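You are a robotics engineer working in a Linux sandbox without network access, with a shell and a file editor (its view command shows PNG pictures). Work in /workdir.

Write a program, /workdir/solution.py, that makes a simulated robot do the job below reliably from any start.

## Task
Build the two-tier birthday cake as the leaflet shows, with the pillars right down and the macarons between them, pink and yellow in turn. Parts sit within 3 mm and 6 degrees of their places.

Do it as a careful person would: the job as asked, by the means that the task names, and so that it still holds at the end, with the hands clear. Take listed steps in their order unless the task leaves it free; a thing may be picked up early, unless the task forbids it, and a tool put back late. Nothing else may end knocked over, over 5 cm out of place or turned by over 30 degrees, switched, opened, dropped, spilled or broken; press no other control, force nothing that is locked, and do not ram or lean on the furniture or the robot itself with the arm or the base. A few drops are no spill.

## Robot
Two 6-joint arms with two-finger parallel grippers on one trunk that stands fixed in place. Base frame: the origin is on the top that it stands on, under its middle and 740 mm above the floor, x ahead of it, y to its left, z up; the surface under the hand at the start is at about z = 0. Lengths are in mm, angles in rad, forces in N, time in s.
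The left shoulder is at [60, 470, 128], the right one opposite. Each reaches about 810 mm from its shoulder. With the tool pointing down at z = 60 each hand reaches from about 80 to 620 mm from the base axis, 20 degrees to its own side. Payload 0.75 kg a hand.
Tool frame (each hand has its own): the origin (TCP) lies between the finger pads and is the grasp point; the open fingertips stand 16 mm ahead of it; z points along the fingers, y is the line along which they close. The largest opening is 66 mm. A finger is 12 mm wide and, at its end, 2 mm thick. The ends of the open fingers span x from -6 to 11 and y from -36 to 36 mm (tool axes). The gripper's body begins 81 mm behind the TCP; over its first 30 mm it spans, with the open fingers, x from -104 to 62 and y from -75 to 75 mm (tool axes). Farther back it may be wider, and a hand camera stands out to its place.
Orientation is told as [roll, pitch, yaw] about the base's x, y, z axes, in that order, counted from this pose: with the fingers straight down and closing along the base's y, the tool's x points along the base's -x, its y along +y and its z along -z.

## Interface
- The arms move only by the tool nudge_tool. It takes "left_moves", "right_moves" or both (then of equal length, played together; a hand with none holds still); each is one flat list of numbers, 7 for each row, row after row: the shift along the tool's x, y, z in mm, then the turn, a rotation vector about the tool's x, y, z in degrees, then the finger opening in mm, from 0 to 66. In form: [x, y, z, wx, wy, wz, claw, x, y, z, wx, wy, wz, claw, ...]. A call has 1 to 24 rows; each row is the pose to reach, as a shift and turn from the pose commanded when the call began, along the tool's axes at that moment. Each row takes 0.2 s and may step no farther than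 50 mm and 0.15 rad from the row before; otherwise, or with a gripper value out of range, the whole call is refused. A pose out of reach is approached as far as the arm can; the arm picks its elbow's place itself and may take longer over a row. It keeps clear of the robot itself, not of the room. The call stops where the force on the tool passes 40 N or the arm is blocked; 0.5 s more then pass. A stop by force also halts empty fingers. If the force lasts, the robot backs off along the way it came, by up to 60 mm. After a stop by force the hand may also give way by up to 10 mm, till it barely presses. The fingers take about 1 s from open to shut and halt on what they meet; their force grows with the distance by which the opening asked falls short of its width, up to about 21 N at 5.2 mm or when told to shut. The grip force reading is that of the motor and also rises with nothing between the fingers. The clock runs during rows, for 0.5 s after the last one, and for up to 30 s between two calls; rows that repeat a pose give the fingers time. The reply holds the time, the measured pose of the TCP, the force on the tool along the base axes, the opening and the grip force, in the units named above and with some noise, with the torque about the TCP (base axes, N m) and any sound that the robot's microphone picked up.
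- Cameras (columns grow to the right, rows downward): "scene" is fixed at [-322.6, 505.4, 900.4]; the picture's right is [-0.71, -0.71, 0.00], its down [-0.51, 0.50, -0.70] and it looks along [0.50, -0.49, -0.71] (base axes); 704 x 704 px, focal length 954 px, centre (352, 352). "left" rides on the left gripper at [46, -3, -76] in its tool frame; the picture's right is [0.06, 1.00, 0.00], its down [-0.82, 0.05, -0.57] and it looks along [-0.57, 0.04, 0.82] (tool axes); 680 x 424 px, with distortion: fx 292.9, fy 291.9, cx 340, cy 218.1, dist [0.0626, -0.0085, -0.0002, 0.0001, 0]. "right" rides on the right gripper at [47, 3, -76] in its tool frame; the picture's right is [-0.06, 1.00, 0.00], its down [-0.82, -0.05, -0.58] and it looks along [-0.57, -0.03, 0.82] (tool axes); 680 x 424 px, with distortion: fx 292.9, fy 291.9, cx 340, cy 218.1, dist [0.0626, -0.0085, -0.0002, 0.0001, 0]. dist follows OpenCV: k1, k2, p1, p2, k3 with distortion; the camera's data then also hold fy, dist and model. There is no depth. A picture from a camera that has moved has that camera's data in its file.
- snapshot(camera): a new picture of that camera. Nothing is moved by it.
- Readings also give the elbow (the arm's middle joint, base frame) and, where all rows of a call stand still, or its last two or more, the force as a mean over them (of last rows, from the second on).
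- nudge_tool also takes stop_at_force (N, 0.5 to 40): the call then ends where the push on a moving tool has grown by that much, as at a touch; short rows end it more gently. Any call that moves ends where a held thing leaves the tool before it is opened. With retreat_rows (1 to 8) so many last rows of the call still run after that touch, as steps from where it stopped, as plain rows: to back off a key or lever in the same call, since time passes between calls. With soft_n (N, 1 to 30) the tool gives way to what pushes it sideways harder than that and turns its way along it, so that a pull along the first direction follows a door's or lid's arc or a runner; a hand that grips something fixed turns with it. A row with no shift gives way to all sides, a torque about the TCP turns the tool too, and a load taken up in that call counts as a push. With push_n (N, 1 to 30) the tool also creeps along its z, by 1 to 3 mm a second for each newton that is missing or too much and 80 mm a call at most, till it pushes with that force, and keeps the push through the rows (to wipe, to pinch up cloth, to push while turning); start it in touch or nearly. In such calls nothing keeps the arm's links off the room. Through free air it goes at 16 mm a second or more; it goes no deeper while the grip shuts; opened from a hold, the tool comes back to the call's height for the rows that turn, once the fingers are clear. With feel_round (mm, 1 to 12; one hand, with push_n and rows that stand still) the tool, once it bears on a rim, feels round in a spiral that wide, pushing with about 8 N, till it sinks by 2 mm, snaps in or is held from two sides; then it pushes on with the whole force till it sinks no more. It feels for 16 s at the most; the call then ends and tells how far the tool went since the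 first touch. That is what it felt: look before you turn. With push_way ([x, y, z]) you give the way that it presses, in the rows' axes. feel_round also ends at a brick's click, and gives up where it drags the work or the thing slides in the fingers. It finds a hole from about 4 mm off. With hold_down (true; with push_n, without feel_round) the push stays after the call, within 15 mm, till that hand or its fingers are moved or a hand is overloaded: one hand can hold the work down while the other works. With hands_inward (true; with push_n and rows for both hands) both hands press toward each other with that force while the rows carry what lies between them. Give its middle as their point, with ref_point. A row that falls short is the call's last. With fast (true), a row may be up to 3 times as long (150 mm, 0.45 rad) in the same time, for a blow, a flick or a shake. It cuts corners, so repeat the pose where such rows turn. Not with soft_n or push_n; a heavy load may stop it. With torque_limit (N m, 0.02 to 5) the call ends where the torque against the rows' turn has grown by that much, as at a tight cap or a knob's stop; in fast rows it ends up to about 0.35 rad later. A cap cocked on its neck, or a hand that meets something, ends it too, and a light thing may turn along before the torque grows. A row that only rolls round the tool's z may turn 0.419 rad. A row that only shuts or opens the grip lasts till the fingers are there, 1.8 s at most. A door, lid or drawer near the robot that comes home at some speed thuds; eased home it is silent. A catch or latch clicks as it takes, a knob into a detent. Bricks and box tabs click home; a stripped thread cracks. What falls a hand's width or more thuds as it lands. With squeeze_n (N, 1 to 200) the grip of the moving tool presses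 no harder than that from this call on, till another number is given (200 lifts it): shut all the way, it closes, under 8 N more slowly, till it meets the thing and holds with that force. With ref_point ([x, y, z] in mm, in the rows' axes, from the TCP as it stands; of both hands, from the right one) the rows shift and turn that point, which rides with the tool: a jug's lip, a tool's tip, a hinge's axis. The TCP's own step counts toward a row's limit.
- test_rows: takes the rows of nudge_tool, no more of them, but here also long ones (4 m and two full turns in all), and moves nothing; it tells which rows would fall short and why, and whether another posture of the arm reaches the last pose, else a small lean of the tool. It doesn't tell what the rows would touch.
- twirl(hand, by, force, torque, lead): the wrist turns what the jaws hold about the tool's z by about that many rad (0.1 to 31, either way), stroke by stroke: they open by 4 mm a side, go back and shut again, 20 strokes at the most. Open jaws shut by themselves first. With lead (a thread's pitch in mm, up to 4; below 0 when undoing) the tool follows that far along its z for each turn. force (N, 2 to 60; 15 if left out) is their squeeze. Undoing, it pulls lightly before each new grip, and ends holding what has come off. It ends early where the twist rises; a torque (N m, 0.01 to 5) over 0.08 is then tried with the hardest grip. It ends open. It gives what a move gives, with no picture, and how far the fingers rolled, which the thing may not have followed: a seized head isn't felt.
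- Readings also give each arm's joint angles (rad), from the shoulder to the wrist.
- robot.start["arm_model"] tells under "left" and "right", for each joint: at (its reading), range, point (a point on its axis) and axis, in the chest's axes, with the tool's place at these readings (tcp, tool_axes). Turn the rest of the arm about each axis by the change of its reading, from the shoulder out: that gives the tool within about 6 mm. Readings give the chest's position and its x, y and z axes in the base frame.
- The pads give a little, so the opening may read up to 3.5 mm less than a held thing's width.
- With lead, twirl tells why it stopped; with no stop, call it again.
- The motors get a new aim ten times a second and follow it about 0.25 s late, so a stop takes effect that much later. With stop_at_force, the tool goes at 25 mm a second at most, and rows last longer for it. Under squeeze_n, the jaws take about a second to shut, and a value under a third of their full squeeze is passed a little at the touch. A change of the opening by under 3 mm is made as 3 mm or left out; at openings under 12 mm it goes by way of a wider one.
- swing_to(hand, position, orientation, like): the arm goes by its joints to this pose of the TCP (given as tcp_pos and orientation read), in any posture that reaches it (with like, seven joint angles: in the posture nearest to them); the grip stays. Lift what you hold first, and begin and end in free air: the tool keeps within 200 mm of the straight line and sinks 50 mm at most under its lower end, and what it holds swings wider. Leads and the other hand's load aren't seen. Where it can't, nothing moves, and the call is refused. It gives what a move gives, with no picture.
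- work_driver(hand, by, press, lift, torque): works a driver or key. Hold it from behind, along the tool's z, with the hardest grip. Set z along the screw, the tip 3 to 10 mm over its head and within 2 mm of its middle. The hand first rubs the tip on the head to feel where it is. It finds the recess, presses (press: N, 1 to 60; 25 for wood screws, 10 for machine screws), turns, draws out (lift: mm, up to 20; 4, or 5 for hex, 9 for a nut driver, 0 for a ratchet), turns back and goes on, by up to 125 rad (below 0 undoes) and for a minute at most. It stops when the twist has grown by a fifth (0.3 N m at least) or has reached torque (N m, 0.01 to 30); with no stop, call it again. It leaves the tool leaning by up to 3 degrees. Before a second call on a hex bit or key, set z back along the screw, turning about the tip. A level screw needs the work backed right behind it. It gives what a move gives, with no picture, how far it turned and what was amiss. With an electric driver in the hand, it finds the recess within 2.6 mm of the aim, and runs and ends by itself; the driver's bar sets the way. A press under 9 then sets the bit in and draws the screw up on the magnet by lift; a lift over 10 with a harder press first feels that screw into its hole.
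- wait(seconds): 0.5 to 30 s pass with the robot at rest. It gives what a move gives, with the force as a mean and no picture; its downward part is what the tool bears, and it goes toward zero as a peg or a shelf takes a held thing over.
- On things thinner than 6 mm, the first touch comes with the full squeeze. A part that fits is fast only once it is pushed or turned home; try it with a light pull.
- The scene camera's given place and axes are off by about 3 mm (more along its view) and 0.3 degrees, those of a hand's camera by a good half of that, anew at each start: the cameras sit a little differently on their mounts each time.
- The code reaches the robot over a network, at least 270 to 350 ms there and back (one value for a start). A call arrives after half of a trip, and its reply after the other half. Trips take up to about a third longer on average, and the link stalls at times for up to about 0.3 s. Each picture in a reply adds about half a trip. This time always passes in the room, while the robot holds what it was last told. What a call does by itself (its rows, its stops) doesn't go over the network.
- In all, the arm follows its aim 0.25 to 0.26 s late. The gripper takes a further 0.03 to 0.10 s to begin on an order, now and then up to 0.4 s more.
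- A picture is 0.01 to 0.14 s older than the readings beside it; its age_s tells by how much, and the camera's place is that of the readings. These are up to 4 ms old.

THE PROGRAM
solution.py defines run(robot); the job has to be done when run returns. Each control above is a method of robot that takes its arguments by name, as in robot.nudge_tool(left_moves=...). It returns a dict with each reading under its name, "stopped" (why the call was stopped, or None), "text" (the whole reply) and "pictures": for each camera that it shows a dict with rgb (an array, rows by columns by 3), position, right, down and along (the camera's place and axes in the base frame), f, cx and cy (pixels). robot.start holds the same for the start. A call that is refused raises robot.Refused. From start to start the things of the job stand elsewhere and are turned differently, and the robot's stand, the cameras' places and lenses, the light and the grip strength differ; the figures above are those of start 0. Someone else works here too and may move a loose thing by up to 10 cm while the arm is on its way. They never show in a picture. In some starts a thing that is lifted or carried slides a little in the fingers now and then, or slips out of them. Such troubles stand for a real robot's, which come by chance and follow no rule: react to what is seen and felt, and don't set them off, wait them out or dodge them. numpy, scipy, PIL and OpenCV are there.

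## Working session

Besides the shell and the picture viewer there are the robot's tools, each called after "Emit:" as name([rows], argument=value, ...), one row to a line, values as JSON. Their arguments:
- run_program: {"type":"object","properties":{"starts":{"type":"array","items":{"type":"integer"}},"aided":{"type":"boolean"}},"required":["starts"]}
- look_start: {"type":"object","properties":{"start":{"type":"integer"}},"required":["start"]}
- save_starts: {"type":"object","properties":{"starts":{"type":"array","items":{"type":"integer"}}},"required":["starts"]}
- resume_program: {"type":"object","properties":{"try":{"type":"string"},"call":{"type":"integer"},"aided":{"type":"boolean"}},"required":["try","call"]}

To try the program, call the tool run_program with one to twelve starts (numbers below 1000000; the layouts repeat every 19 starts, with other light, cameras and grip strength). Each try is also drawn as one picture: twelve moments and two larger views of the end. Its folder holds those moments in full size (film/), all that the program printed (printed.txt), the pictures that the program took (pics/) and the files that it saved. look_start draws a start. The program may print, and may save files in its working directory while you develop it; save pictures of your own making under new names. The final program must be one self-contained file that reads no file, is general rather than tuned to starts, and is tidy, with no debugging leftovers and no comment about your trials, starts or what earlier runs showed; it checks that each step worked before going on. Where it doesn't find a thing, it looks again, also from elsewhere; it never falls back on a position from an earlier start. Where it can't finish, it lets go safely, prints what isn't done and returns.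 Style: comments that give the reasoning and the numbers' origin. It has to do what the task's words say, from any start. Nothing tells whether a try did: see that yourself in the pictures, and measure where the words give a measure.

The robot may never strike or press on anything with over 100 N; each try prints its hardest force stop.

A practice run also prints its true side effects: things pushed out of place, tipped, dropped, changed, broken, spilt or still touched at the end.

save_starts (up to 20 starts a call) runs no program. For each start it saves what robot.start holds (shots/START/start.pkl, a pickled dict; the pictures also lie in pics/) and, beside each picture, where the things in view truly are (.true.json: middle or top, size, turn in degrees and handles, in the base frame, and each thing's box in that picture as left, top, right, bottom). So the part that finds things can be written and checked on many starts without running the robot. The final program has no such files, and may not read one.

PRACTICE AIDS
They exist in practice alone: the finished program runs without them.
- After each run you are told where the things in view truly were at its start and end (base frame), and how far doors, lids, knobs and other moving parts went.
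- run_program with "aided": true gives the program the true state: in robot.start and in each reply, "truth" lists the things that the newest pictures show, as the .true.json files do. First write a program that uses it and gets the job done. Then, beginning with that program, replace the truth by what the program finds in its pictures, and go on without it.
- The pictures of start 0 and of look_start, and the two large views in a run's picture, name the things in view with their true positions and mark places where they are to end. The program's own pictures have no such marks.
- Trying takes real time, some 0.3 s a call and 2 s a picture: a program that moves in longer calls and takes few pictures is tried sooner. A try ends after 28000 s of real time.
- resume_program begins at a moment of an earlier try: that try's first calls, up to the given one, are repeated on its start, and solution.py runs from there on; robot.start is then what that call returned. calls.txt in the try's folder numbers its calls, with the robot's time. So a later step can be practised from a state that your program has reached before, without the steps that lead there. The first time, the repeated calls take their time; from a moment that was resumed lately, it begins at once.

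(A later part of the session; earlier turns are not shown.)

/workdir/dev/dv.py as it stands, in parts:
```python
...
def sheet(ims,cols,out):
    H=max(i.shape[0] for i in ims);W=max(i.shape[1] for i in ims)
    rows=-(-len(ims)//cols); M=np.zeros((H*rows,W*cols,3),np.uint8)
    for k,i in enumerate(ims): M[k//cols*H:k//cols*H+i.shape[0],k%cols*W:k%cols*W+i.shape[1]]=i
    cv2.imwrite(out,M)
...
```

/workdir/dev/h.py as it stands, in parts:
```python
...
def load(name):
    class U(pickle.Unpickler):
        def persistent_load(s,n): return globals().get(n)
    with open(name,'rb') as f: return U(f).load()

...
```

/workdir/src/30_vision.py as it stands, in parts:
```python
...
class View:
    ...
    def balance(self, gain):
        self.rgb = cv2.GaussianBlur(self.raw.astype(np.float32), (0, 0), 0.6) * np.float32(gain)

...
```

```bash
cd /workdir && cat src/50_moves.py src/55_grips.py
```

```text
# ------------------------------------------------------------------------------------------------
# Getting about and looking, among the things that are known
# ------------------------------------------------------------------------------------------------

TRAVEL_GAP = 22.0         # fast moves cut corners by up to a centimetre
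SIGHT_PIXEL = (340, 125)  # a spot of a hand's picture that the open fingers leave a wide field around


class Trouble(Exception):
    """A step did not work out; the message says how."""


def aimed(arm, target, distance, yaw, lean, pixel=SIGHT_PIXEL):
    """The tool's pose from which its camera has the target at this distance and pixel."""
    axes = tool_axes(yaw, lean)
    ray = unit([(pixel[0] - 340) / 292, (pixel[1] - 218) / 292, 1])
    return pose(target - axes @ apply(arm.camera, ray * distance), axes)


def backed(tool, way):
    return tool @ pose([0, 0, -way])


def coarse(balls):
    """Fewer and larger balls that still hold a hand's fingers."""
    fine = balls[:, 3] < 2
    return np.vstack([balls[fine][::7] + [0, 0, 0, 5], balls[~fine]])


class Scene(Body):
    """The arms among the things."""

    def __init__(self, robot):
        super().__init__(robot)
        self.things = [Thing(ROBOT, np.eye(4))]

    def room(self, without=(), balls=None):
        """What stands about; what a hand holds counts as part of that arm."""
        return Room([thing for thing in self.things if thing not in without and thing.holder not in self.arms], balls)

    def balls(self, arm, angles=None):
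        load = moved(arm.held.local, thing_balls(arm.held.shape)) if arm.held else None
        return arm_balls(arm, arm.angles if angles is None else angles, max(arm.gap, arm.opening), load)

    def rest_posture(self, arm):
        """High on the arm's own side, out of the other's way."""
        side = np.sign(arm.shoulder[1])
        return arm.posture(pose([215, side * 350, 290], tool_axes(-side * 0.6, 0.15)))

    def way_out(self, arm, angles, room):
        """Postures along the straight line that leads best from a tight spot into the open."""
        tool, first = arm.truly(angles)[0], room.gap(self.balls(arm, angles))
        found = (first + 1, [angles])
        for direction in (UP, unit(UP - tool[:3, 2]), -tool[:3, 2]):
            way, gap = [angles], first
            while min(first, 6) - 1.5 < gap < TRAVEL_GAP + 3 and len(way) < 10:
                goal = shifted(tool, direction * 15 * len(way))
                if arm.posture(goal) is None:
                    break
                way = way + [arm.solve(goal, way[-1])]
                gap = room.gap(self.balls(arm, way[-1]))
                found = best([found, (min(gap, TRAVEL_GAP + 3) - 0.1 * len(way), way)])
        return found[1]

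    def route(self, arm, goal, room):
        """Legs that lead to the goal clear of the room: slowly out, across, and slowly in.

        The way across is straight in the joints, or has the shoulder raised.
        """
        leaving, arriving = self.way_out(arm, arm.angles, room), self.way_out(arm, goal, room)[::-1]
        start, end = leaving[-1], arriving[0]
        gaps = [room.gap(self.balls(arm, angles)) for angles in (start, end)]
        raises = sorted(itertools.product((0, 0.15, 0.3, 0.55), repeat=2), key=sum)
        for detour, (first, last) in itertools.product(([], [self.rest_posture(arm)]), raises):
            way = [start, start - np.eye(6)[1] * first, *detour, end - np.eye(6)[1] * last, end]
            postures = arm.paced(way, 16.0)
            # Near both ends the way cannot be freer than the ends themselves are.
            steps = np.arange(len(postures))
            needs = np.minimum(TRAVEL_GAP, np.minimum(gaps[0] + steps, gaps[1] + steps[::-1])) - 2.5
            if all(room.gap(self.balls(arm, postures[k])) >= needs[k] for k in np.argsort(steps % 4, kind="stable")):
                return [leg for leg in ((leaving, 15.0), (way, 40.0), (arriving, 12.0)) if len(leg[0]) > 1]
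        return None

    def travel(self, arm, goal):
        """Takes an arm to a pose or a posture, sending the other one to rest if that is in the way."""
        arm.bias = np.zeros(6)
        if goal.ndim == 2:
            seed = arm.posture(goal)
            goal = arm.solve(goal, arm.angles if seed is None else seed)
        other = self.other(arm)
        room = self.room(balls=coarse(self.balls(other)))
        legs = self.route(arm, goal, room) if room.gap(self.balls(arm, goal)) > min(self.room().gap(self.balls(arm, goal)) - 1, 12) else None
        if legs is None and np.abs(other.angles - self.rest_posture(other)).max() > 0.1:
            aside = self.route(other, self.rest_posture(other), self.room(balls=coarse(self.balls(arm))))
            if aside:
                self.follow(other, aside)
                legs = self.route(arm, goal, self.room(balls=coarse(self.balls(other))))
        if legs is None:
            raise Trouble(f"the {arm.side} arm has no free way")
        if not self.follow(arm, legs) or length(arm.tool[:3, 3] - arm.truly(goal)[0][:3, 3]) > 25:
            self.anchor(arm)
            raise Trouble(f"the {arm.side} arm was held up on its way")

    def rest(self, arm):
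        if np.abs(arm.angles - self.rest_posture(arm)).max() > 0.1:
            self.travel(arm, self.rest_posture(arm))

    def post(self, arm, targets, liking, distances=(190, 240, 300), busy=None):
        """The posture that sees the targets and is liked best by `liking(line of sight)`.

        `busy` is balls that the other arm will take up meanwhile.
        """
        targets = np.atleast_2d(targets)
        choices = []
        for distance, yaw, lean in itertools.product(distances, np.radians(range(-180, 180, 15)), (0, 0.2, 0.4, 0.6, 0.8)):
            tool = aimed(arm, targets[0], distance, yaw, lean)
            angles = arm.posture(tool)
            if angles is not None:
                eye = apply(tool, arm.camera[:3, 3])
                effort = 0.15 * np.abs(angles - arm.angles).max() + 0.004 * distance + 0.2 * abs(angles[3])
                choices.append((effort - liking(unit(targets[0] - eye)), angles, eye))
        room = self.room(balls=None if busy is None else coarse(busy))
        for _, angles, eye in sorted(choices, key=lambda choice: choice[0]):
            if room.gap(self.balls(arm, angles)) > TRAVEL_GAP + 6 and room.in_sight(eye, targets).all():
                sight = np.linspace(targets[0], eye, 30)[1:]
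                if busy is None or (cdist(sight, busy[:, :3]) - busy[:, 3]).min() > 0:
                    return angles
        return None

    def measure(self, views, things, reaches=(12, 7, 4, 2)):
        """Fits the things to fresh views. The arms keep what these tell about themselves."""
        tally = fit(views, things, reaches, room=Room(self.things))
        for view in views:
            view.arm.bias = view.error.value.copy()
        return tally


# ------------------------------------------------------------------------------------------------
# Choosing how to hold a part. A grip is the tool's pose in the part's frame.
# ------------------------------------------------------------------------------------------------

HOVER = 14.0          # a part stays this far over its seat's rim while its pose is measured
STAND_OFF = 45.0      # the fingers come in, and go out, along their own line for this way
LOOK_OFF = 100.0      # from this far back they pass over anything that may have been put there
PLAY = 10.0           # how much wider than a part the fingers open next to other things
RIM_IN_HAND = np.array([PAD[0], 0, -2.4])      # 19 mm deep: the upper finger ends 4.6 mm from the cake
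OFF_THE_PLATE = 26.0
ENOUGH_GAP = 10.0     # more clearance than this earns a grip nothing more


def pinch(point, axes):
    return pose(point - axes @ PAD, axes)


def rod_grips(shape):
    """Where the fingers meet nothing but the stretch of the rod that they hold."""
    room = Room([Thing(shape, pose(1000 * UP))])
    grips = [pinch(UP * height, tool_axes(np.radians(spin), np.radians(lean)))
             for height in shape.holds for spin in ((0, 90) if shape is STAR else (0,))
             for lean in (-60, -45, 0, 15, 30, 45, 58, 75, 90)]
    return [grip for grip in grips if room.gap(moved(shifted(grip, 1000 * UP), hand_balls(shape.width + 4))) > 1.2]


def lowest_finger(tool):
    return apply(tool, finger_corners(FINGER_ROOM[:1], 20, 1))[:, 2].min()


def macaron_grips():
    """The fingers' ends at the lower shell, 5 mm up, so that they stay off the cake."""
    grips = [pinch(UP * 12, tool_axes(0, np.radians(lean))) for lean in (-20, 0, 15, 30, 42)]
    return [backed(grip, (5 - lowest_finger(grip)) / -grip[2, 2]) for grip in grips]


def plate_grips():
    """From the side, between two sockets: one finger under the plate, the other on its rim.

    The tier is soft. Pinching the upright rim would bear its weight on a lever of a few mm and crush
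    it; this way the lever is the depth of the grip, and the fingers press with about 7 N.
    """
    grips = []
    for way, roll in itertools.product(np.radians((0, -15, 15)), (1, -1)):
        ahead = heading(way)
        axes = np.transpose([roll * np.cross(UP, ahead), roll * UP, ahead])
        grips.append(pose(UP * RIM_TOP / 2 - ahead * (PLATE_RADIUS - RIM / 2) - axes @ RIM_IN_HAND, axes))
    return grips


def lifting(level):
    """The tool's poses that take the plate off its ring, for the level pose that would hold it there.

    Held level, the hand's rail would be in the work top. So it starts dipped, and comes level as it
    rises; the rim rolls 3 mm deeper into the fingers meanwhile.
    """
    rim, across = apply(level, RIM_IN_HAND), np.cross(UP, level[:3, 2])
    tools = []
    for rise, dip in ((0, 20), (6, 17), (12, 13), (18, 9), (26, 5), (36, 0), (50, 0)):
        axes = turn(across * np.radians(dip)) @ level[:3, :3]
        tools.append(pose(rim + UP * rise - axes @ (RIM_IN_HAND + [0, 0, 3]), axes))
    return tools


def level_way(start, goal):
    """Corners that lead up, across and down."""
    height = max(start[2, 3], goal[2, 3]) + 12
    return [shifted(tool, UP * (height - tool[2, 3])) for tool in (start, goal)] + [goal]


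def grips_of(shape):
    return rod_grips(shape) if shape in RODS else plate_grips() if shape is TIER else macaron_grips()


def open_for(shape):
    """The opening with which the fingers come in."""
    return shape.width + (12 if shape is TIER else 18)


def spun(shape, frame):
    """The frames in which the part is the same as in this one."""
    return [frame @ pose(axes=about_z(spin)) for spin in np.radians(range(0, 360, shape.spin))]


def nearest(frames, frame):
    return max(frames, key=lambda other: np.trace(other[:3, :3].T @ frame[:3, :3]))


def is_lying(frame):
    return frame[2, 2] < 0.5


def firmness(shape, grip):
    """A part is steered best when it is held low, and seen by the hand's camera at a small lean."""
    lean = np.arctan2(-grip[2, 0], -grip[2, 2])
    if shape in RODS:
        return -1.5 * abs(lean - 0.5) - 0.02 * (apply(grip, PAD)[2] - shape.spike)
    return -2 * abs(lean - 0.1)


def ease(arm, room, stations):
    """How well an arm fits at (tool pose, opening) stations: their least clearance, less its strain."""
    postures = []
    for tool, _ in stations:
        postures.append(arm.posture(tool))
        if postures[-1] is None or np.abs(postures[-1] - postures[-2:][0]).max() > 1.0:
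            return -np.inf
    gap = ENOUGH_GAP
    for angles, (_, opening) in zip(postures, stations):
        gap = min(gap, room.gap(arm_balls(arm, angles, opening)))
        if gap < 1.0:
            return -np.inf
    # Small moves come out coarse near the straight wrist, and with the wrist rolled far round.
    first = postures[0]
    return gap - 6 * max(0.0, 0.7 - min(angles[4] for angles in postures)) - 0.5 * abs(first[3]) - 0.2 * abs(first[5])


def off_the_top(tool):
    """The tool's pose, drawn back where the fingers would go into the work top."""
    return backed(tool, max(0.0, 0.5 - lowest_finger(tool)) / max(-tool[2, 2], 0.3))


def raised(tool):
    """Fingers that are meant to come near to what a part lies on are judged higher up."""
    return shifted(tool, 7 * UP)


def best_pick(arm, room, thing, grip):
    """The ease and the tool's pose of the best way round to take a part with this grip."""
    shape, choices = thing.shape, []
    for frame in spun(shape, thing.frame()):
        tool, wide = off_the_top(frame @ grip), open_for(shape)
        stations = [(backed(tool, STAND_OFF), wide), (backed(tool, LOOK_OFF), wide)]
        if is_lying(frame) and shape in RODS:
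            if abs(tool[2, 1]) < 0.13 and tool[2, 2] < -0.6:
                choices.append((ease(arm, room, [(raised(tool), wide)] + stations) + 4 * tool[2, 2] ** 2 - 4, tool))
        else:
            stations = [(tool if shape.spike else raised(tool), wide), (shifted(tool, UP * (shape.spike + 20)), shape.width)] + stations
            choices.append((ease(arm, room, stations), tool))
    return best(choices)


def best_setting(arm, room, shape, seat, grip):
    """The ease and the part's pose of the best way round to set it down with this grip."""
    choices = []
    for frame in spun(shape, seat):
        tool, rise, wide = frame @ grip, shape.spike + HOVER, shape.width + PLAY
        stations = [(tool if shape.spike else raised(tool), wide), (shifted(tool, UP * rise), shape.width + 2),
                    (backed(tool, STAND_OFF), wide), (shifted(tool, UP * (rise + 7) / 2), shape.width + 2)]
        choices.append((ease(arm, room, stations), frame))
    return best(choices)


def best_carrying(arm, room, frame, seat):
    """The ease and the grip with which an arm best takes the tier from this pose to its seat."""
    choices = []
    for grip in plate_grips():
        for start in spun(TIER, frame):
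            lift, end = lifting(start @ grip), nearest(spun(TIER, seat), start) @ grip
            high, over, _ = level_way(lift[-1], shifted(end, UP * (TIER.spike + HOVER)))
            tools = [backed(lift[0], LOOK_OFF), lift[0], lift[-1], *(between(high, over, k / 4) for k in range(5)),
                     end, backed(end, OFF_THE_PLATE)]
            score = ease(arm, room, [(tool, open_for(TIER)) for tool in tools]) - 4 * abs(grip[1, 2])
            choices.append((score, inverse(frame) @ start @ grip))
    return best(choices)


def hands_apart(shape, giving, taking):
    """The least clearance between two hands that hold the same rod, each opening in its turn."""
    gaps = []
    for giver, taker in ((shape.width, open_for(shape)), (shape.width + PLAY, shape.width)):
        one, other = moved(giving, hand_balls(giver)), moved(taking, hand_balls(taker))
        gaps.append((cdist(one[:, :3], other[:, :3]) - one[:, 3:] - other[:, 3]).min())
    return min(gaps)


def best_meeting(giver, taker, room, shape, giving, taking):
    """Where in the air two arms can both hold a rod: the ease, and the poses of both tools."""
    found = NONE
    for grip in (frame @ taking for frame in spun(shape, np.eye(4))[::1 if shape is STAR else 3]):
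        apart = hands_apart(shape, giving, grip) if giving[:3, 2] @ grip[:3, 2] < 0.35 else 0
        if apart < 3:
            continue
        # Both hands lean alike, each toward its own shoulder.
        across = unit(grip[:3, 2] - giving[:3, 2]) * np.sign(giver.shoulder[1])
        up = -unit(grip[:3, 2] + giving[:3, 2] - 1e-3 * UP)
        level = pose(apply(giving, PAD), squared_up(np.transpose([np.cross(across, up), across, up])))
        for x, z, tip in itertools.product((170, 230, 290), (230, 290, 350), (-0.6, 0, 0.6)):
            frame = pose([x, 0, z], turn([0, tip, 0])) @ inverse(level)
            first, second = frame @ giving, frame @ grip
            score = min(apart, 8) - 8 - z / 200 + ease(giver, room, [(first, 30), (backed(first, STAND_OFF), 30)])
            if score > found[0]:
                score += ease(taker, room, [(second, 30), (backed(second, LOOK_OFF), 30)]) - ENOUGH_GAP
                score += min(room.gap(moved(frame, thing_balls(shape))) - 35, 0)
                found = best([found, (score, (first, second))])
    return found
```

```bash
cd /workdir && cat src/70_skills.py
```

```text
# ------------------------------------------------------------------------------------------------
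# Handling
# ------------------------------------------------------------------------------------------------

IN_HAND = np.r_[2.5, 0.6, 2.5, 0.02, 0.06, 0.02]       # in the tool's axes: the pads centre a thing in y
WIDE_VIEW = (290, 340, 400)      # from this far a camera has all of a cake in its picture
NEAR_VIEW = (150, 190, 240, 300)
BORNE_OUT = 0.5         # with less of its outline found, a thing is not where it was thought to be
GENTLE, FIRM = 4.0, 200.0     # N of squeeze: cake and macarons dent from 7 N on; 200 is no limit
CARRIED_SQUASH = 0.19   # the tier is this much lower while it hangs in the fingers, and springs back


def on_top(thing, shift, spin=0.0):
    """Doubts where a thing stands, but not how high or how upright."""
    return thing.doubt([shift, shift, 0, 0, 0, spin])


def in_hand(thing, scale=1.0):
    """Doubts how a thing sits in the fingers: it slides on the pads and turns about them."""
    droop = np.r_[0, 0, 0, 0.05, 0, 0] * (thing.shape is TIER)
    return thing.doubt(IN_HAND * scale + droop, thing.holder.tool[:3, :3], apply(inverse(thing.local), PAD))


def mismatch(frame, seat):
    """How far a pose is from its seat: sideways and upward in mm, and its tilt in degrees."""
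    offset = inverse(seat) @ frame
    return length(offset[:2, 3]), offset[2, 3], np.degrees(np.arccos(min(offset[2, 2], 1)))


class Handler(Scene):
    def learn_fingers(self, arm):
        """The fingers' ends are in each picture; they tell how the camera sits against them."""
        view = self.look(arm)
        view.blocked[:] = 0
        ends = Shape("fingers", [("black", finger_corners(FINGER, arm.gap, side)) for side in (-1, 1)], [])
        fingers = Thing(ends, arm.tool, arm).doubt([0.3, 0.05, 0.3, 0, 0, 0], arm.tool[:3, :3])
        return agreement(fit([view], [fingers], (10, 6, 3, 2), [arm.calibration]), fingers)

    def calibrate(self):
        """Each arm views the large cake with its wrist turned this way and that."""
        views = []
        for arm in self.arms:
            self.learn_fingers(arm)
            toward = bearing(self.cake.place - arm.shoulder)
            for swing, tilt in ((0, 0.8), (-1.2, 0.6), (1.2, 0.6), (0, 0.3), (0.6, 0.5), (-0.6, 1.0)):
                wanted = heading(toward + swing) * np.sin(tilt) - UP * np.cos(tilt)
                angles = self.post(arm, self.cake.place + UP * (CAKE_TOP + 5), lambda sight: 12 * sight @ wanted, (230, 280))
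                if angles is not None:
                    self.travel(arm, angles)
                    views.append(self.look(arm))
        on_top(self.cake, 10, 0.1)
        return views, fit(views, [self.cake], (24, 12, 8, 5, 3, 2), [arm.calibration for arm in self.arms])

    # Planning

    def choose_pick(self, things, seat):
        """The part, the arm and the tool's pose that serve best to fill a seat."""
        shape = things[0].shape
        grips = sorted(grips_of(shape), key=lambda grip: -firmness(shape, grip))
        room, rooms = self.room(things), {thing: self.room([thing]) for thing in things}
        settings, found = [], NONE
        near, far = sorted(self.arms, key=lambda arm: length(arm.shoulder - things[0].place))
        for (arm, detour), grip in itertools.product(((near, 0), (far, 2)), grips):
            merit = firmness(shape, grip) - detour
            if found[0] < ENOUGH_GAP - 1.5 + merit:
                setting = best_setting(arm, room, shape, seat, grip)[0]
                settings.append((setting + merit, arm, grip))
                for thing in things if setting + merit > found[0] else ():
                    picking, tool = best_pick(arm, rooms[thing], thing, grip)
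                    found = best([found, (min(setting, picking) + merit, (thing, arm, tool))])
        if found[0] < -2 and shape in RODS:
            # No hand can both take and set it, so one has to pass it to the other.
            for setting, taker, taking in sorted(settings, key=lambda choice: -choice[0])[:5]:
                giver = self.other(taker)
                for giving, thing in itertools.product(grips, things):
                    if setting - 4 > found[0] and abs((apply(giving, PAD) - apply(taking, PAD))[2]) > 13:
                        picking, tool = best_pick(giver, rooms[thing], thing, giving)
                        if picking - 4 > found[0]:
                            meeting = best_meeting(giver, taker, room, shape, giving, taking)[0]
                            found = best([found, (min(setting, picking, meeting) - 4, (thing, giver, tool))])
        if found is NONE:
            raise Trouble(f"neither hand can bring a {shape.name} to its place")
        return found[1]

    # Taking and letting go

    def close_in(self, arm, thing, grip, ways, doubt, eyes=()):
        """Brings the open fingers around a part, with a look at it from each of these ways back."""
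        for way in ways:
            self.move(arm, backed(off_the_top(thing.frame() @ grip), way))
            if agreement(self.measure([self.look(eye) for eye in eyes or [arm]], [doubt(thing)]), thing) < BORNE_OUT:
                raise Trouble(f"the {thing.shape.name} is not where it was")
        tool = off_the_top(thing.frame() @ grip)
        self.move(arm, tool, step=8.0)
        self.settle(arm, tool, PAD, sideways=1.2, upright=1.5, tries=2)

    def shut_on(self, arm, thing):
        shape = thing.shape
        self.grip(arm, 0, FIRM if shape in RODS else GENTLE + 1 if shape is TIER else GENTLE)
        # The pads give by up to 3.5 mm, and the fingers stand wider behind their ends.
        if not shape.width - 6.5 < arm.read_gap < shape.width + 3:
            self.grip(arm, open_for(shape))
            raise Trouble(f"the fingers did not get the {shape.name}")
        thing.put(thing.frame(), arm)
        arm.held = thing

    def let_go(self, arm, holder=None):
        """Opens the fingers and draws them back; the part stays with its new holder."""
        thing, arm.held = arm.held, None
        if thing.holder is arm:
            thing.put(thing.frame(), holder)
        self.grip(arm, thing.shape.width + PLAY)
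        self.move(arm, backed(arm.tool, OFF_THE_PLATE if thing.shape is TIER else STAND_OFF), step=12.0)

    def pick(self, arm, thing, tool):
        shape, grip = thing.shape, inverse(thing.frame()) @ tool
        arm.opening = open_for(shape)
        self.travel(arm, backed(tool, LOOK_OFF))
        spin = 0.03 if is_lying(thing.frame()) else 0.0
        self.close_in(arm, thing, grip, (LOOK_OFF, STAND_OFF, 14.0), lambda part: on_top(part, 3.0, spin))
        sunk = shape.spike if thing.holder else 0.0
        self.shut_on(arm, thing)
        if not self.move(arm, shifted(arm.tool, UP * (min(sunk, 35) + 25)), step=10.0):
            raise Trouble(f"the {shape.name} did not come up")
        self.check_hold(arm)

    def pick_tier(self, seat):
        tier = self.tier
        room = self.room([tier])
        choices = [(best_carrying(arm, room, tier.frame(), seat), arm) for arm in self.arms]
        (score, grip), arm = max(choices, key=lambda choice: choice[0][0] - 0.005 * length(choice[1].shoulder - tier.place))
        if grip is None:
            raise Trouble("neither hand can bring the top tier to its place")
        dbg('PICK tier',arm.side,score,np.degrees(bearing(grip[:3,2])),grip[2,1],'call', self.robot.n, self.robot.t)
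        lift = lifting(tier.frame() @ grip)
        dipped = inverse(tier.frame()) @ lift[0]
        eyes = [arm] + self.watch(arm, [backed(lift[0], LOOK_OFF), lift[0], lift[-1]], tier.place + UP * 52, WIDE_VIEW)
        arm.opening = open_for(TIER)
        self.travel(arm, backed(lift[0], 70))
        self.close_in(arm, tier, dipped, (70, 30), lambda part: on_top(part, 3.0, 0.03), eyes)
        self.shut_on(arm, tier)
        if not self.move(arm, *lifting(tier.frame() @ grip)[1:], step=6.0):
            raise Trouble("the top tier did not come up")
        tier.put(arm.tool @ inverse(grip), arm, CARRIED_SQUASH)
        self.check_hold(arm, eyes)
        dbg('   held', tier.error.value[:3], np.degrees(tier.error.value[3:6]), tier.error.value[6], 'gap', arm.read_gap, self.robot.near(tier))
        return arm

    def check_hold(self, arm, eyes=()):
        thing = arm.held
        if agreement(self.measure([self.look(eye) for eye in eyes or [arm]], [in_hand(thing)]), thing) < 0.7 * BORNE_OUT:
            raise Trouble(f"the {thing.shape.name} is not in the fingers as it was")

    def hand_over(self, giver, seat):
        thing, taker = giver.held, self.other(giver)
        shape, room, found = thing.shape, self.room(), NONE
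        settings = [(best_setting(taker, room, shape, seat, grip)[0] + firmness(shape, grip), grip) for grip in grips_of(shape)]
        for setting, grip in sorted(settings, key=lambda choice: -choice[0]):
            if setting > found[0]:
                meeting, tools = best_meeting(giver, taker, room, shape, inverse(thing.local), grip)
                found = best([found, (min(setting, meeting), tools)])
        if found is NONE:
            raise Trouble(f"the hands cannot pass the {shape.name}")
        giving, taking = found[1]
        grip = inverse(giving @ thing.local) @ taking
        self.travel(giver, giving)
        taker.opening = open_for(shape)
        self.travel(taker, backed(thing.frame() @ grip, LOOK_OFF))
        for way in (LOOK_OFF, STAND_OFF, 16.0):
            self.move(taker, backed(thing.frame() @ grip, way))
            self.check_hold(giver, self.arms)
        self.close_in(taker, thing, grip, (), None)
        self.shut_on(taker, thing)
        self.let_go(giver)
        self.check_hold(taker)
        self.rest(giver)
        return taker

    # Setting down

    def watch(self, arm, tools, targets, distances):
        """Posts the other hand's camera where it sees the targets from across this hand's own view.

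        This hand will go through these poses meanwhile. Returns the helper in a list, if there is one.
        """
        helper, targets = self.other(arm), np.atleast_2d(targets)
        postures = [angles for angles in map(arm.posture, tools) if angles is not None]
        busy = np.vstack([arm_balls(arm, angles, open_for(arm.held.shape) if arm.held else 30) for angles in postures])
        own = heading(bearing(targets[0] - apply(tools[-1], arm.camera[:3, 3])))
        angles = self.post(helper, targets, lambda sight: 2 * abs(np.cross(sight, own)[2]) - 2 * abs(sight[2] + 0.6),
                           distances, busy)
        if angles is None:
            return []
        helper.opening = WIDE_OPEN
        self.travel(helper, angles)
        return [helper]

    def set_down(self, arm, base, seat):
        """Puts the held part into its seat, which is a pose in the frame of the base."""
        thing = arm.held
        shape = thing.shape
        if shape is TIER:
            frame = nearest(spun(shape, base.frame() @ seat), thing.frame())
        else:
            frame = best_setting(arm, self.room(), shape, base.frame() @ seat, inverse(thing.local))[1]
        seat = inverse(base.frame()) @ frame

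        def tool_at(rise):
            return shifted(base.frame() @ seat, UP * rise) @ inverse(thing.local)

        if shape is TIER:
            self.carry_level(arm, tool_at(shape.spike + HOVER))
        else:
            self.travel(arm, tool_at(shape.spike + HOVER))
        rim = apply(frame, UP * shape.spike)
        if shape in RODS:
            targets = [rim + UP * 5, rim + UP * (HOVER + 5)]
        else:
            targets = rim + np.vstack([[0, 0, 0], ring(18, 0, 6)]) + UP * (0 if shape is TIER else 25)
        eyes = [arm] + self.watch(arm, [tool_at(shape.spike + HOVER), tool_at(0)], targets,
                                  WIDE_VIEW if shape is TIER else NEAR_VIEW)
        marks = [other for other in self.things if other.holder is base and other.shape in RODS]
        for attempt in range(6):
            tally = self.measure([self.look(eye) for eye in eyes], [on_top(base, 2.0, 0.01), in_hand(thing), *marks])
            if min(agreement(tally, thing) / 0.7, agreement(tally, base)) < BORNE_OUT:
                raise Trouble(f"the {shape.name} or its place is not as it was")
            sideways, rise, tilt = mismatch(thing.frame(), base.frame() @ seat)
            dbg('   aim', attempt, np.round([sideways, rise - shape.spike, tilt], 2), 'agree %.2f %.2f' % (agreement(tally, thing), agreement(tally, base)), 'slip', thing.error.value[:3], np.degrees(thing.error.value[3:6]), [e.bias[:3] for e in eyes], self.robot.near(thing))
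            if attempt and sideways < 0.9 + 0.15 * attempt and tilt < 2.0:
                break
            self.move(arm, tool_at(shape.spike + 4), step=6.0)
            self.settle(arm, tool_at(shape.spike + 4), thing.local[:3, 3], tries=3)
        else:
            raise Trouble(f"the {shape.name} could not be aimed at its place")
        self.lower(arm, tool_at)
        self.let_go(arm, base)
        thing.put(base.frame() @ seat, base)
        base.pieces = [piece for piece in base.pieces
                       if piece[0] != "sponge" or length((piece[1].mean(axis=0) - seat[:3, 3])[:2]) > 5 or shape is TIER]
        self.check_seat(eyes, thing, seat)

    def lower(self, arm, tool_at):
        shape = arm.held.shape
        for rise in ([shape.spike - 3] if shape.spike else []) + [0.5]:
            before = arm.force
            self.move(arm, tool_at(rise), step=4.0)
            dbg('   lowered', rise, arm.tool[:3, 3] - tool_at(rise)[:3, 3], arm.force - before, self.robot.near(arm.held))

    def check_seat(self, eyes, thing, seat):
        base = thing.holder
        thing.doubt([2, 2, 2, 0.03, 0.03, 0.03 * (thing.shape.spin > 15)])
        tally = self.measure([self.look(eye) for eye in eyes], [on_top(base, 1.0, 0.01), thing])
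        dbg('   seated', np.round(mismatch(thing.local, seat), 2), 'agree %.2f %.2f' % (agreement(tally, thing), agreement(tally, base)), thing.local[:3, 3], self.robot.near(thing))

    def carry_level(self, arm, goal):
        """Up, across and down along straight lines, so that the load stays level."""
        self.rest(self.other(arm))
        if not self.move(arm, *level_way(arm.tool, goal), step=12.0):
            raise Trouble(f"the {arm.side} arm was held up on its way")

    def fill(self, things, base, seat):
        """Brings one of these like parts to a seat, and returns it."""
        if things[0].shape is TIER:
            return self.set_down(self.pick_tier(base.frame() @ seat), base, seat)
        thing, arm, tool = self.choose_pick(things, base.frame() @ seat)
        g = inverse(thing.frame()) @ tool
        dbg('PICK', thing.shape.name, arm.side, apply(g, PAD), 'lean %.0f' % np.degrees(np.arctan2(-g[2, 0], -g[2, 2])), 'call', self.robot.n, self.robot.t)
        self.pick(arm, thing, tool)
        dbg('   held', thing.error.value[:3], np.degrees(thing.error.value[3:6]), 'gap', arm.read_gap, self.robot.near(thing))
        if best_setting(arm, self.room(), thing.shape, base.frame() @ seat, inverse(thing.local)) is NONE:
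            arm = self.hand_over(arm, base.frame() @ seat)
        self.set_down(arm, base, seat)
        return thing
```

```bash
cd /workdir && cat dev/h.py dev/w.py dev/dv.py dev/e12.py dev/t2.py dev/lay.py dev/sub.py dev/fits.py dev/show.sh
```

```text
# ---- dev harness ----
import pickle, time, traceback
np.set_printoptions(suppress=True,linewidth=220,precision=2)
def dbg(*a):
    with open('dbg.txt','a') as f: print(*a,file=f)
class Spy:
    """wraps robot: keeps all replies and truth"""
    def __init__(s,r): s.r=r; s.start=r.start; s.Refused=r.Refused; s.truth={}; s.log=[]; s.t=0; s.note(r.start); s.n=0
    def note(s,o):
        names={t['name'] for t in o.get('truth',[])}
        for n in names: s.truth[n]=[t for t in o['truth'] if t['name']==n]
        s.t=o.get('time_s',s.t)
    def near(s,thing):
        nm={'pillar':'white cake pillar','candle':'red candle','star':'gold star topper','top tier':'small white cake'}.get(thing.shape.name,thing.shape.name)
        T=s.truth.get(nm)
        if not T: return ''
        c=apply(thing.frame(),[0,0,getattr(thing.shape,'long',38 if nm[0]=='s' else 21)/2]); t=min(T,key=lambda t:length(np.array(t['centre'])-c))
        return 'TRUE %s tilt %s yaw %s est-true %s'%(t['centre'],t['tilt'],t['yaw'],np.round(c-t['centre'],1))
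    def __getattr__(s,n):
        f=getattr(s.r,n)
        def g(**k):
            o=f(**k); s.note(o); s.n+=1; s.last=o; return o
        return g
def eye(arm,target,dist,yaw,lean,pixel=(340,130)):
    ax=tool_axes(yaw,lean); cam=arm.camera
    ray=cam[:3,:3]@unit([(pixel[0]-340)/292,(pixel[1]-218)/292,1])
    return pose(np.array(target)-ax@(cam[:3,3]+ray*dist),ax)
def rep(B,arm,goal,tag):
    T=arm.tool
    dbg('%-10s %s t%.1f miss'%(tag,arm.side[0],B.robot.t),T[:3,3]-goal[:3,3],np.degrees(turn_of(T[:3,:3]@goal[:3,:3].T)),'dq',(arm.angles-arm.solve(goal,arm.angles))*1e3,'q',arm.angles,'F',arm.force,'gap',arm.gap)
def table_gain(view):
    px=view.raw[:130].reshape(-1,3).astype(float)
    return px
def dump(obj,name):
    class P(pickle.Pickler):
        def persistent_id(s,o):
            if isinstance(o,type) and globals().get(o.__name__) is o and o.__module__==Unknown.__module__: return o.__name__
            if isinstance(o,Spy): return 'None'
            if type(o).__name__=='Robot': return 'None'
    with open(name,'wb') as f: P(f).dump(obj)
def load(name):
    class U(pickle.Unpickler):
        def persistent_load(s,n): return globals().get(n)
    with open(name,'rb') as f: return U(f).load()

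LOG=[]
_fit=fit
def fit(views,things,*a,**k):
    ta=_fit(views,things,*a,**k)
    try:
        ims=[]
        for v in views:
            im=np.clip(v.rgb,0,255).astype(np.uint8)[...,::-1].copy(); im=cv2.resize(im,None,fx=1.5,fy=1.5,interpolation=cv2.INTER_CUBIC)
            for t in things:
                fr=t.drawn(views); pts,nr,num=outline(v,t.pieces,fr)
                if len(pts) and k.get('room'): ok=k['room'].in_sight(v.camera[:3,3],apply(fr,pts),t); pts,nr,num=pts[ok],nr[ok],num[ok]
                if not len(pts): continue
                px=v.project(apply(fr,pts)); e,g=seek_edges(v,px,nr,np.array([t.pieces[n][0] for n in num]),2)
                for p,q,ok in zip(px,e,g): cv2.circle(im,tuple(int(u) for u in np.round((p+.5)*1.5-.5)),1,(0,255,0) if ok and np.linalg.norm(p-q)<1.3 else (0,0,255),-1)
            cs,_=cv2.findContours(cv2.resize(v.blocked,im.shape[1::-1],interpolation=cv2.INTER_NEAREST),cv2.RETR_LIST,cv2.CHAIN_APPROX_SIMPLE); cv2.drawContours(im,cs,-1,(255,255,0),1)
            ims.append(im)
        if len(views)<=3 and SAVE_FITS:
            LOG.append(0); cv2.imwrite('fit%03d.jpg'%len(LOG),np.hstack(ims),[1,85]); dbg('      fit%03d'%len(LOG),' '.join('%s %.2f'%(t.shape.name,agreement(ta,t)) for t in things))
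    except Exception: dbg(traceback.format_exc())
    return ta
SAVE_FITS=True
# ---- dev: world from truth, calibration
def from_truth(S,T):
    fr=lambda t,z=0,per=2*np.pi: pose([*t['centre'][:2],z],about_z(wrap(np.radians(t['yaw']),per)))
    S.cake=Thing(CAKE,fr(T['large blue cake'][0],0,np.pi/2))
    S.tier=Thing(TIER,fr(T['small white cake'][0],50,np.pi/2)); S.riser=Thing(RISER,fr(T['small white cake'][0]))
    S.pillars=[Thing(PILLAR,fr(t,4)) for t in T['white cake pillar']]; S.candles=[Thing(CANDLE,fr(t,4)) for t in T['red candle']]
    S.blocks=[Thing(sh,pose([*np.mean([r.place for r in rods],0)[:2],0],rods[0].rough[:3,:3])) for sh,rods in((PILLAR_BLOCK,S.pillars),(CANDLE_BLOCK,S.candles))]
    for b,rods in zip(S.blocks,(S.pillars,S.candles)):
        for r in rods: r.put(r.frame(),b)
    S.macarons=[Thing(MACARONS[c],fr(t)) for c in MACARONS for t in T.get(c+' macaron',[])]
    S.things+=[S.cake,S.tier,S.riser,*S.pillars,*S.candles,*S.blocks,*S.macarons,Thing(LEAFLET,pose([S.cake.place[0]+185,0,0]))]
    if 'gold star topper' in T:
        t=T['gold star topper'][0]; A=about_z(np.radians(t['yaw']))@turn([np.radians(92),0,0]); S.star=Thing(STAR,pose(np.array(t['centre'])-A[:,2]*58,A)); S.things.append(S.star)
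def steps(S):
    hs=sorted(PILLAR_HOLES,key=lambda h:-length(apply(S.cake.frame(),h)-S.left.shoulder))
    out=[(S.pillars,S.cake,pose(h-UP*58)) for h in hs]
    for k in sorted(range(4),key=lambda k:-length(apply(S.cake.frame(),heading(k*np.pi/2)*72)-S.right.shoulder)):
        out.append(([m for m in S.macarons if m.shape is MACARONS[('yellow','pink')[k%2]]],S.cake,pose(heading(k*np.pi/2)*72+UP*70)))
    out.append(([S.tier],S.cake,pose(UP*122)))
    out.append(([S.star],S.tier,pose(STAR_HOLE-UP*22,about_z(np.pi/2))))
    out+=[(S.candles,S.tier,pose(CANDLE_HOLES[k]-UP*22)) for k in (0,3,1,2)]
    return out
def go(R,S,first,last):
    for n,(things,base,seat) in list(enumerate(steps(S)))[first:last]:
        dump(S,'st%02d.pkl'%n); dbg('=== STEP',n,'call',R.n,'t',R.t,'real %.0f'%(time.time()-T0))
        if base is S.tier and not getattr(S,'turned',0):
            S.turned=1; f=min(spun(TIER,S.tier.frame()),key=lambda f:-f[0,0]); S.tier.put(f,S.cake)
        S.fill([t for t in things if t.holder is not base],base,seat)
    dump(S,'st%02d.pkl'%last); dbg('=== END',last,'call',R.n,'t',R.t,'real %.0f'%(time.time()-T0))
def resume(R,path):
    S=load(path); S.robot=R
    shapes={s.name:s for s in [*globals().values(),*MACARONS.values()] if isinstance(s,Shape)}
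    for t in S.things:
        t.shape=shapes[t.shape.name]; t.pieces=t.shape.pieces
        if len(t.error.value)==6: t.rough=t.local; t.error=Unknown(np.zeros(7),SURE)
    for t in S.things:
        if t.shape in RODS and t.holder in (S.cake,S.tier):
            b=t.holder; b.pieces=[p for p in b.pieces if p[0]!='sponge' or length((p[1].mean(0)-t.local[:3,3])[:2])>5]
    return S
T0=time.time()
"""dev helpers: load src modules, draw overlays"""
import sys,os,glob,pickle,json
import numpy as np, cv2
np.set_printoptions(suppress=True,linewidth=200,precision=2)
for f in sorted(glob.glob('/workdir/src/[0-7]*.py')): exec(compile(open(f).read(),f,'exec'))
exec(open('/workdir/dev/h.py').read()); SAVE_FITS=False
def overlay(view,things,views=None,sc=2,box=None):
    im=cv2.resize(np.clip(view.rgb,0,255).astype(np.uint8),None,fx=sc,fy=sc,interpolation=cv2.INTER_CUBIC)[...,::-1].copy()
    for t in things:
        fr=t.drawn(views or [view]); pts,nr,num=outline(view,t.pieces,fr)
        if not len(pts): continue
        px=view.project(apply(fr,pts)); e,g=seek_edges(view,px,nr,np.array([t.pieces[n][0] for n in num]),2)
        for p,q,ok in zip(px,e,g):
            cv2.circle(im,tuple(int(v) for v in np.round((p+.5)*sc-.5)),1,(0,255,0) if ok and np.linalg.norm(p-q)<1.3 else (0,0,255),-1)
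    if view.blocked.any():
        cs,_=cv2.findContours(cv2.resize(view.blocked,None,fx=sc,fy=sc,interpolation=cv2.INTER_NEAREST),cv2.RETR_LIST,cv2.CHAIN_APPROX_SIMPLE); cv2.drawContours(im,cs,-1,(255,255,0),1)
    if box: im=im[int(box[1]*sc):int(box[3]*sc),int(box[0]*sc):int(box[2]*sc)]
    return im
def sheet(ims,cols,out):
    H=max(i.shape[0] for i in ims);W=max(i.shape[1] for i in ims)
    rows=-(-len(ims)//cols); M=np.zeros((H*rows,W*cols,3),np.uint8)
    for k,i in enumerate(ims): M[k//cols*H:k//cols*H+i.shape[0],k%cols*W:k%cols*W+i.shape[1]]=i
    cv2.imwrite(out,M)
def measure(views,make,x0,sig,things,iters=6,also=(),reach=2):
    """fit shape numbers x (make(x) sets things' pieces) by alternating with pose fits: coordinate search on edge misses"""
    from scipy.optimize import least_squares
    x=np.array(x0,float)
    for it in range(iters):
        make(x); M=[]
        for v in views:
            for t in things:
                fr=t.frame([v]); pts,nr,num=outline(v,t.pieces,fr)
                if len(pts)<5: continue
                e,g=seek_edges(v,v.project(apply(fr,pts)),nr,np.array([t.pieces[n][0] for n in num]),reach)
                # each point follows its two nearest corners (segment) 
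                W=[]
                for p,n in zip(pts[g],num[g]):
                    C=t.pieces[n][1]; D=C-p; d=np.linalg.norm(D,axis=1)+1e-9; U=D/d[:,None]; G=U@U.T; G=G+1e-6*(d[:,None]+d[None]); a,b=np.unravel_index(G.argmin(),G.shape); W.append((n,a,b,d[a]/(d[a]+d[b])))
                if W: M.append((v,t,W,nr[g],e[g]))
        us=[v.error for v in views]+[t.error for t in things]; 
        u0=[u.value.copy() for u in us]
        def res(y):
            make(y[:len(x)]); out=[(y[:len(x)]-x0)/sig]
            for k,u in enumerate(us):
                u.value=y[len(x)+6*k:len(x)+6*k+6].copy(); out.append(u.value/(VIEW_SPREAD*3 if k<len(views) else things[k-len(views)].sp))
            for v,t,W,nr,e in M:
                off=np.r_[0,np.cumsum([len(p[1]) for p in t.pieces])]; C=np.vstack([p[1] for p in t.pieces]); W=np.array(W); n=W[:,0].astype(int)
                P=C[off[n]+W[:,1].astype(int)]*(1-W[:,3:])+C[off[n]+W[:,2].astype(int)]*W[:,3:]
                out.append(np.nan_to_num(((v.project(apply(t.frame([v]),P))-e)*nr).sum(1))/0.5)
            return np.concatenate(out)
        y0=np.r_[x,np.concatenate(u0)]
        sc=np.r_[sig,np.tile(VIEW_SPREAD,len(views)),np.concatenate([t.sp for t in things])]; y=y0
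        for _ in range(2):
            r=res(y); J=np.array([(res(y+0.01*sc*e)-r)/.01 for e in np.eye(len(y))]).T; w=1/(1+(r/1.5)**2); w[:len(y)]=1
            y=y-sc*np.linalg.solve(J.T@(J*w[:,None]),J.T@(w*r))
        r=res(y); x=y[:len(x)]
        if it==iters-1: print(it,x,'med %.2f'%(0.5*np.median(abs(r))),len(r))
    return x
def measure2(groups,make,x0,sig,iters=6,reach=2,room=None,vs=1):
    """groups: list of (views, things); shape numbers x shared"""
    x=np.array(x0,float); views=[v for g in groups for v in g[0]]; things=list({id(t):t for g in groups for t in g[1]}.values())
    for it in range(iters):
        make(x); M=[]
        for gv,gt in groups:
          for v in gv:
            for t in gt:
                fr=t.frame([v]); pts,nr,num=outline(v,t.pieces,fr)
                if room is not None and len(pts): ok=room.in_sight(v.camera[:3,3],apply(fr,pts),t); pts,nr,num=pts[ok],nr[ok],num[ok]
                if len(pts)<5: continue
                e,g=seek_edges(v,v.project(apply(fr,pts)),nr,np.array([t.pieces[n][0] for n in num]),reach if it>1 else 2*reach)
                W=[]
                for p,n in zip(pts[g],num[g]):
                    C=t.pieces[n][1]; D=C-p; d=np.linalg.norm(D,axis=1)+1e-9; U=D/d[:,None]; G=U@U.T; G=G+1e-6*(d[:,None]+d[None]); a,b=np.unravel_index(G.argmin(),G.shape); W.append((n,a,b,d[a]/(d[a]+d[b])))
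                if W: M.append((v,t,W,nr[g],e[g]))
        us=[v.error for v in views]+[t.error for t in things]
        u0=[u.value.copy() for u in us]
        def res(y):
            make(y[:len(x)]); out=[(y[:len(x)]-x0)/sig]
            for k,u in enumerate(us):
                u.value=y[len(x)+6*k:len(x)+6*k+6].copy(); out.append(u.value/(VIEW_SPREAD*vs if k<len(views) else things[k-len(views)].sp))
            for v,t,W,nr,e in M:
                off=np.r_[0,np.cumsum([len(p[1]) for p in t.pieces])]; C=np.vstack([p[1] for p in t.pieces]); W=np.array(W); n=W[:,0].astype(int)
                P=C[off[n]+W[:,1].astype(int)]*(1-W[:,3:])+C[off[n]+W[:,2].astype(int)]*W[:,3:]
                out.append(np.nan_to_num(((v.project(apply(t.frame([v]),P))-e)*nr).sum(1))/0.5)
            return np.concatenate(out)
        y=np.r_[x,np.concatenate(u0)]
        sc=np.r_[sig,np.tile(VIEW_SPREAD,len(views)),np.concatenate([t.sp for t in things])]
        for _ in range(2):
            r=res(y); J=np.array([(res(y+0.01*sc*e)-r)/.01 for e in np.eye(len(y))]).T; w=1/(1+(r/1.5)**2); w[:len(y)]=1
            y=y-sc*np.linalg.solve(J.T@(J*w[:,None]),J.T@(w*r))
        r=res(y); x=y[:len(x)]
        if it==iters-1: print(it,x,'med %.2f'%(0.5*np.median(abs(r))),len(r))
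    return x
def cut(v,things,centre,w=180,h=260,sc=2,views=None):
    c=v.project(np.array(centre,float)); x,y=int(np.clip(c[0]-w/2,0,v.width-w)),int(np.clip(c[1]-h/2,0,v.height-h))
    return overlay(v,things,views,sc=sc,box=(x,y,x+w,y+h))
OUT=[(100,250,0,0.0),(300,220,-15,0.05),(330,150,-165,0.05),(250,230,-90,0.1),(260,460,-90,0.1)]
def run(robot):
    R=Spy(robot); S=Handler(R); D={}
    try:
        for a in S.arms: S.anchor(a)
        for a in S.arms: S.rest(a)
        D['scene']=[R.snapshot(camera='scene')['pictures']['scene']]; D['views']=[]
        for arm in S.arms:
            s=np.sign(arm.shoulder[1])
            for x,y,yaw,lean in OUT:
                S.travel(arm,pose([x,s*y,315],tool_axes(s*np.radians(yaw),lean))); D['views'].append(S.look(arm))
            S.rest(arm)
        D['scene'].append(R.snapshot(camera='scene')['pictures']['scene'])
        D['rest']=[a.angles for a in S.arms]; D['t']=R.t
        keep=list(S.things); from_truth(S,R.truth); D['close']=[]
        for arm in S.arms:
            toward = bearing(S.cake.place - arm.shoulder)
            for swing, tilt in ((0, 0.8), (-1.2, 0.6), (1.2, 0.6), (0, 0.3), (0.6, 0.5), (-0.6, 1.0)):
                wanted = heading(toward + swing) * np.sin(tilt) - UP * np.cos(tilt)
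                angles = S.post(arm, S.cake.place + UP * (CAKE_TOP + 5), lambda sight: 12 * sight @ wanted, (230, 280))
                if angles is not None:
                    S.travel(arm, angles); D['close'].append(S.look(arm))
    except Exception: dbg(traceback.format_exc()[-900:])
    for v in D['views']+D.get('close',[]): v.rgb=None
    D['S']=S; D['truth']=R.truth; D['start']={k:v for k,v in robot.start.items()}; dump(D,'sv.pkl')
def gains(S):
    g=np.array([(x,y,0) for x in range(0,460,12) for y in range(-450,451,12)],float); room=S.room()
    for a in S.arms:
        S.rest(a); v=S.look(a); px=v.project(g); ok=v.shows(px)&room.in_sight(v.camera[:3,3],g+UP)
        a.gain=128/np.median(v.sample(px[ok],v.raw.astype(np.float32)),axis=0); dbg('table',a.side,128/a.gain,ok.sum())
def begin(R):
    S=Handler(R); from_truth(S,R.truth)
    for a in S.arms: S.anchor(a)
    gains(S); vs,ta=S.calibrate(); dbg('cake',S.cake.place,R.truth['large blue cake'][0]['centre'],agreement(ta,S.cake))
    S.shift=np.r_[(S.cake.place-R.truth['large blue cake'][0]['centre'])[:2],0]
    return S
def trials(R,S,args):
    arm=S.right; tier=S.tier; eyes=[arm,S.left]
    def zs(tag):
        gf=R.last.get('right_gripper_force'); st=R.last.get('stopped'); out=[]; v=S.look(S.left); T=R.truth['small white cake'][0]
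        A=turn(np.cross(UP,ahead)*np.radians(T['tilt']))@about_z(wrap(np.radians(T['yaw']),np.pi/2)); F=pose(np.array(T['centre'])+S.shift-A[:,2]*19,A)
        for s0 in (0.02,0.1,0.18,0.26,.34):
            t=Thing(TIER,F); t.put(F,None,s0); t.doubt([2,2,2,.03,.03,.03]); v.error=Unknown(S.left.bias,VIEW_SPREAD*.3)
            out.append((agreement(_fit([v],[t],(8,5,3,2)),t),t))
        a,t=max(out,key=lambda o:o[0]); tip=apply(inverse(t.frame())@arm.tool,[3.6,0,16.6]); tilt=np.arcsin(t.frame()[:3,2]@ahead)
        dbg('%-8s'%tag,'t',R.t,'gap',arm.read_gap,'gf',gf,'squash %.3f (%.2f)'%(t.error.value[6],a),'tip r %.1f z %.1f'%(length(tip[:2]),tip[2]),'dip %.1f'%np.degrees(np.arcsin(-arm.tool[2,2])),T['centre'],'tilt %.1f'%np.degrees(tilt),'Fz',arm.force[2],(st or '')[:60])
        return t
    def tool(F,rise,dip,depth,mid):
        dip=np.radians(dip); h=ahead; z=h*np.cos(dip)-UP*np.sin(dip); y=roll*(h*np.sin(dip)+UP*np.cos(dip)); ax=np.transpose([np.cross(y,z),y,z])
        return pose(F[:3,3]-h*70.25+UP*(mid+rise)-ax@[PAD[0],0,16.6-depth],ax)
    for roll,depth,mid,op,sq,stages,staged,hold in args:
        dbg('---',roll,depth,mid,op,sq,staged)
        F=tier.frame(); ahead=max((F[:3,:3]@heading(k*np.pi/2) for k in range(4)),key=lambda h:h[1]+.3*h[0])
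        first=tool(F,*stages[0],depth,mid); dipped=inverse(F)@first
        S.watch(arm,[backed(first,70),first,shifted(first,UP*50)],tier.place+UP*60,(260,300,340,400))
        arm.opening=op; S.travel(arm,backed(first,70))
        S.close_in(arm,tier,dipped,(70,30),lambda p:on_top(p,5,.05),eyes); F=tier.frame()
        S.grip(arm,0,sq); zs('shut'); tools=[tool(F,*st,depth,mid) for st in stages]
        if staged:
            for st,T in zip(stages[1:],tools[1:]): S.move(arm,T,step=6); t=zs('up%d'%st[0])
        else:
            for k in range(3):
                ok=S.move(arm,*[T for T in tools[1:] if T[2,3]>arm.tool[2,3]+1 or T is tools[-1]],step=3); t=zs('up')
                if ok: break
        S.take(R.wait(seconds=hold))
        off=np.r_[(F[:3,3]-t.place)[:2],0]
        if t.place[2]<58: dbg('not lifted'); return
        S.move(arm,*[shifted(T,off) for T in tools[-2:1:-1]],step=4); zs('down'); S.grip(arm,21,sq)
        S.move(arm,*[shifted(T,off) for T in tools[1::-1]],step=4)
        S.grip(arm,op,sq); S.move(arm,backed(arm.tool,70),step=8); t=zs('off')
        tier.put(pose([*t.place[:2],50],about_z(bearing(t.frame()[:3,0]))))
        if t.error.value[6]>.04 or t.frame()[2,2]<.998: return
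from dv import *
def layout(i):
    T={}
    for f in glob.glob(f'/workdir/shots/{i}/pics/*.true.json'):
        for t in json.load(open(f))['things']: T[(t['name'],tuple(t['centre']))]=t
    D={}
    for (n,_),t in T.items(): D.setdefault(n,[]).append(t)
    return D
def start(i): return pickle.load(open(f'/workdir/shots/{i}/start.pkl','rb'))
def fr(t,z=0,per=2*np.pi): return pose([*t['centre'][:2],z],about_z(wrap(np.radians(t['yaw']),per)))
def sub(p,a,b,n=1):
    p='/workdir/'+p; s=open(p).read(); assert s.count(a)>=1,(p,a); open(p,'w').write(s.replace(a,b) if n==0 else s.replace(a,b,n))
def cut(p,a,b,new):
    """replace from the start of a up to (not including) b; b=None means to the end"""
    p='/workdir/'+p; s=open(p).read(); i=s.index(a); j=len(s) if b is None else s.index(b,i); open(p,'w').write(s[:i]+new+s[j:])
import sys,glob,cv2,numpy as np
# fits.py RUN cols scale n1 n2 ...
d=glob.glob('/workdir/runs/%s*'%sys.argv[1])[0]; cols=int(sys.argv[2]); sc=float(sys.argv[3]); ims=[]
for n in sys.argv[4:]:
    im=cv2.imread(d+'/fit%03d.jpg'%int(n))
    for k in range(im.shape[1]//1020):
        p=cv2.resize(im[:,k*1020:(k+1)*1020],None,fx=sc,fy=sc,interpolation=cv2.INTER_AREA); cv2.putText(p,n,(5,20),0,.7,(0,255,255),2); ims.append(p)
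H,W=ims[0].shape[:2]; rows=-(-len(ims)//cols); M=np.zeros((H*rows,W*cols,3),np.uint8)
for k,i in enumerate(ims): M[k//cols*H:k//cols*H+H,k%cols*W:k%cols*W+W]=i
cv2.imwrite('/workdir/v/a.jpg',M,[1,90])
#!/bin/sh
sed 's/\[array.*)\] TRUE/TRUE/; s/np.float64//g' /workdir/runs/$1*/dbg.txt | cut -c1-${2:-230} | grep -v "${3:-^      fit}"
```

```bash
cd /workdir && cat > dev/sv.py <<'E'
from dv import *
STARTS=(19,21,23,24,25,28,29,30,33,34,36,37)
def getsv(n):
    D=load(f'/workdir/runs/030_start{n}/sv.pkl')
    for v in D['views']+D['close']: v.balance(1.0)
    return D
E
cd dev && python3 -c "
from sv import *
D=getsv(21)
sheet([cv2.resize(v.raw[...,::-1],None,fx=.7,fy=.7,interpolation=cv2.INTER_AREA) for v in D['views']]+[cv2.resize(D['scene'][1]['rgb'][...,::-1],(297,297))],4,'/workdir/v/a.jpg')
for k,v in D['truth'].items():
    for t in v: print(k,t['centre'],t['size'],t['yaw'],t['tilt'])
print(D['t'])
"
```

```text
candle block [404.0, 169.0, 13.0] [200.0, 50.0, 26.0] -86.0 0
red candle [398.0, 249.0, 45.0] [14.0, 14.0, 81.0] -86.0 0
red candle [401.0, 209.0, 45.0] [14.0, 14.0, 81.0] -86.0 0
red candle [406.0, 129.0, 45.0] [14.0, 14.0, 81.0] -86.0 0
red candle [409.0, 89.0, 45.0] [14.0, 14.0, 81.0] -86.0 0
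gold star topper [491.0, -70.0, 6.0] [40.0, 14.0, 116.0] 39.0 92
yellow macaron [357.0, -297.0, 11.0] [36.0, 36.0, 21.0] -61.0 0
yellow macaron [281.0, -448.0, 11.0] [36.0, 36.0, 21.0] -112.0 0
pink macaron [260.0, -258.0, 11.0] [36.0, 36.0, 21.0] -117.0 0
pink macaron [197.0, -382.0, 11.0] [36.0, 36.0, 21.0] -125.0 0
small white cake [380.0, -386.0, 69.0] [144.0, 144.0, 54.0] -110.0 0
white cake pillar [302.0, 218.0, 59.0] [16.0, 16.0, 110.0] -84.0 0
white cake pillar [307.0, 174.0, 59.0] [16.0, 16.0, 110.0] -84.0 0
white cake pillar [312.0, 129.0, 59.0] [16.0, 16.0, 110.0] -84.0 0
white cake pillar [317.0, 84.0, 59.0] [16.0, 16.0, 110.0] -84.0 0
pillar block [309.0, 151.0, 18.0] [180.0, 50.0, 36.0] -84.0 0
large blue cake [292.0, -92.0, 35.0] [236.0, 236.0, 70.0] 86.0 0
steel riser ring [380.0, -386.0, 25.0] [77.0, 77.0, 50.0] -110.0 0
51.1
```

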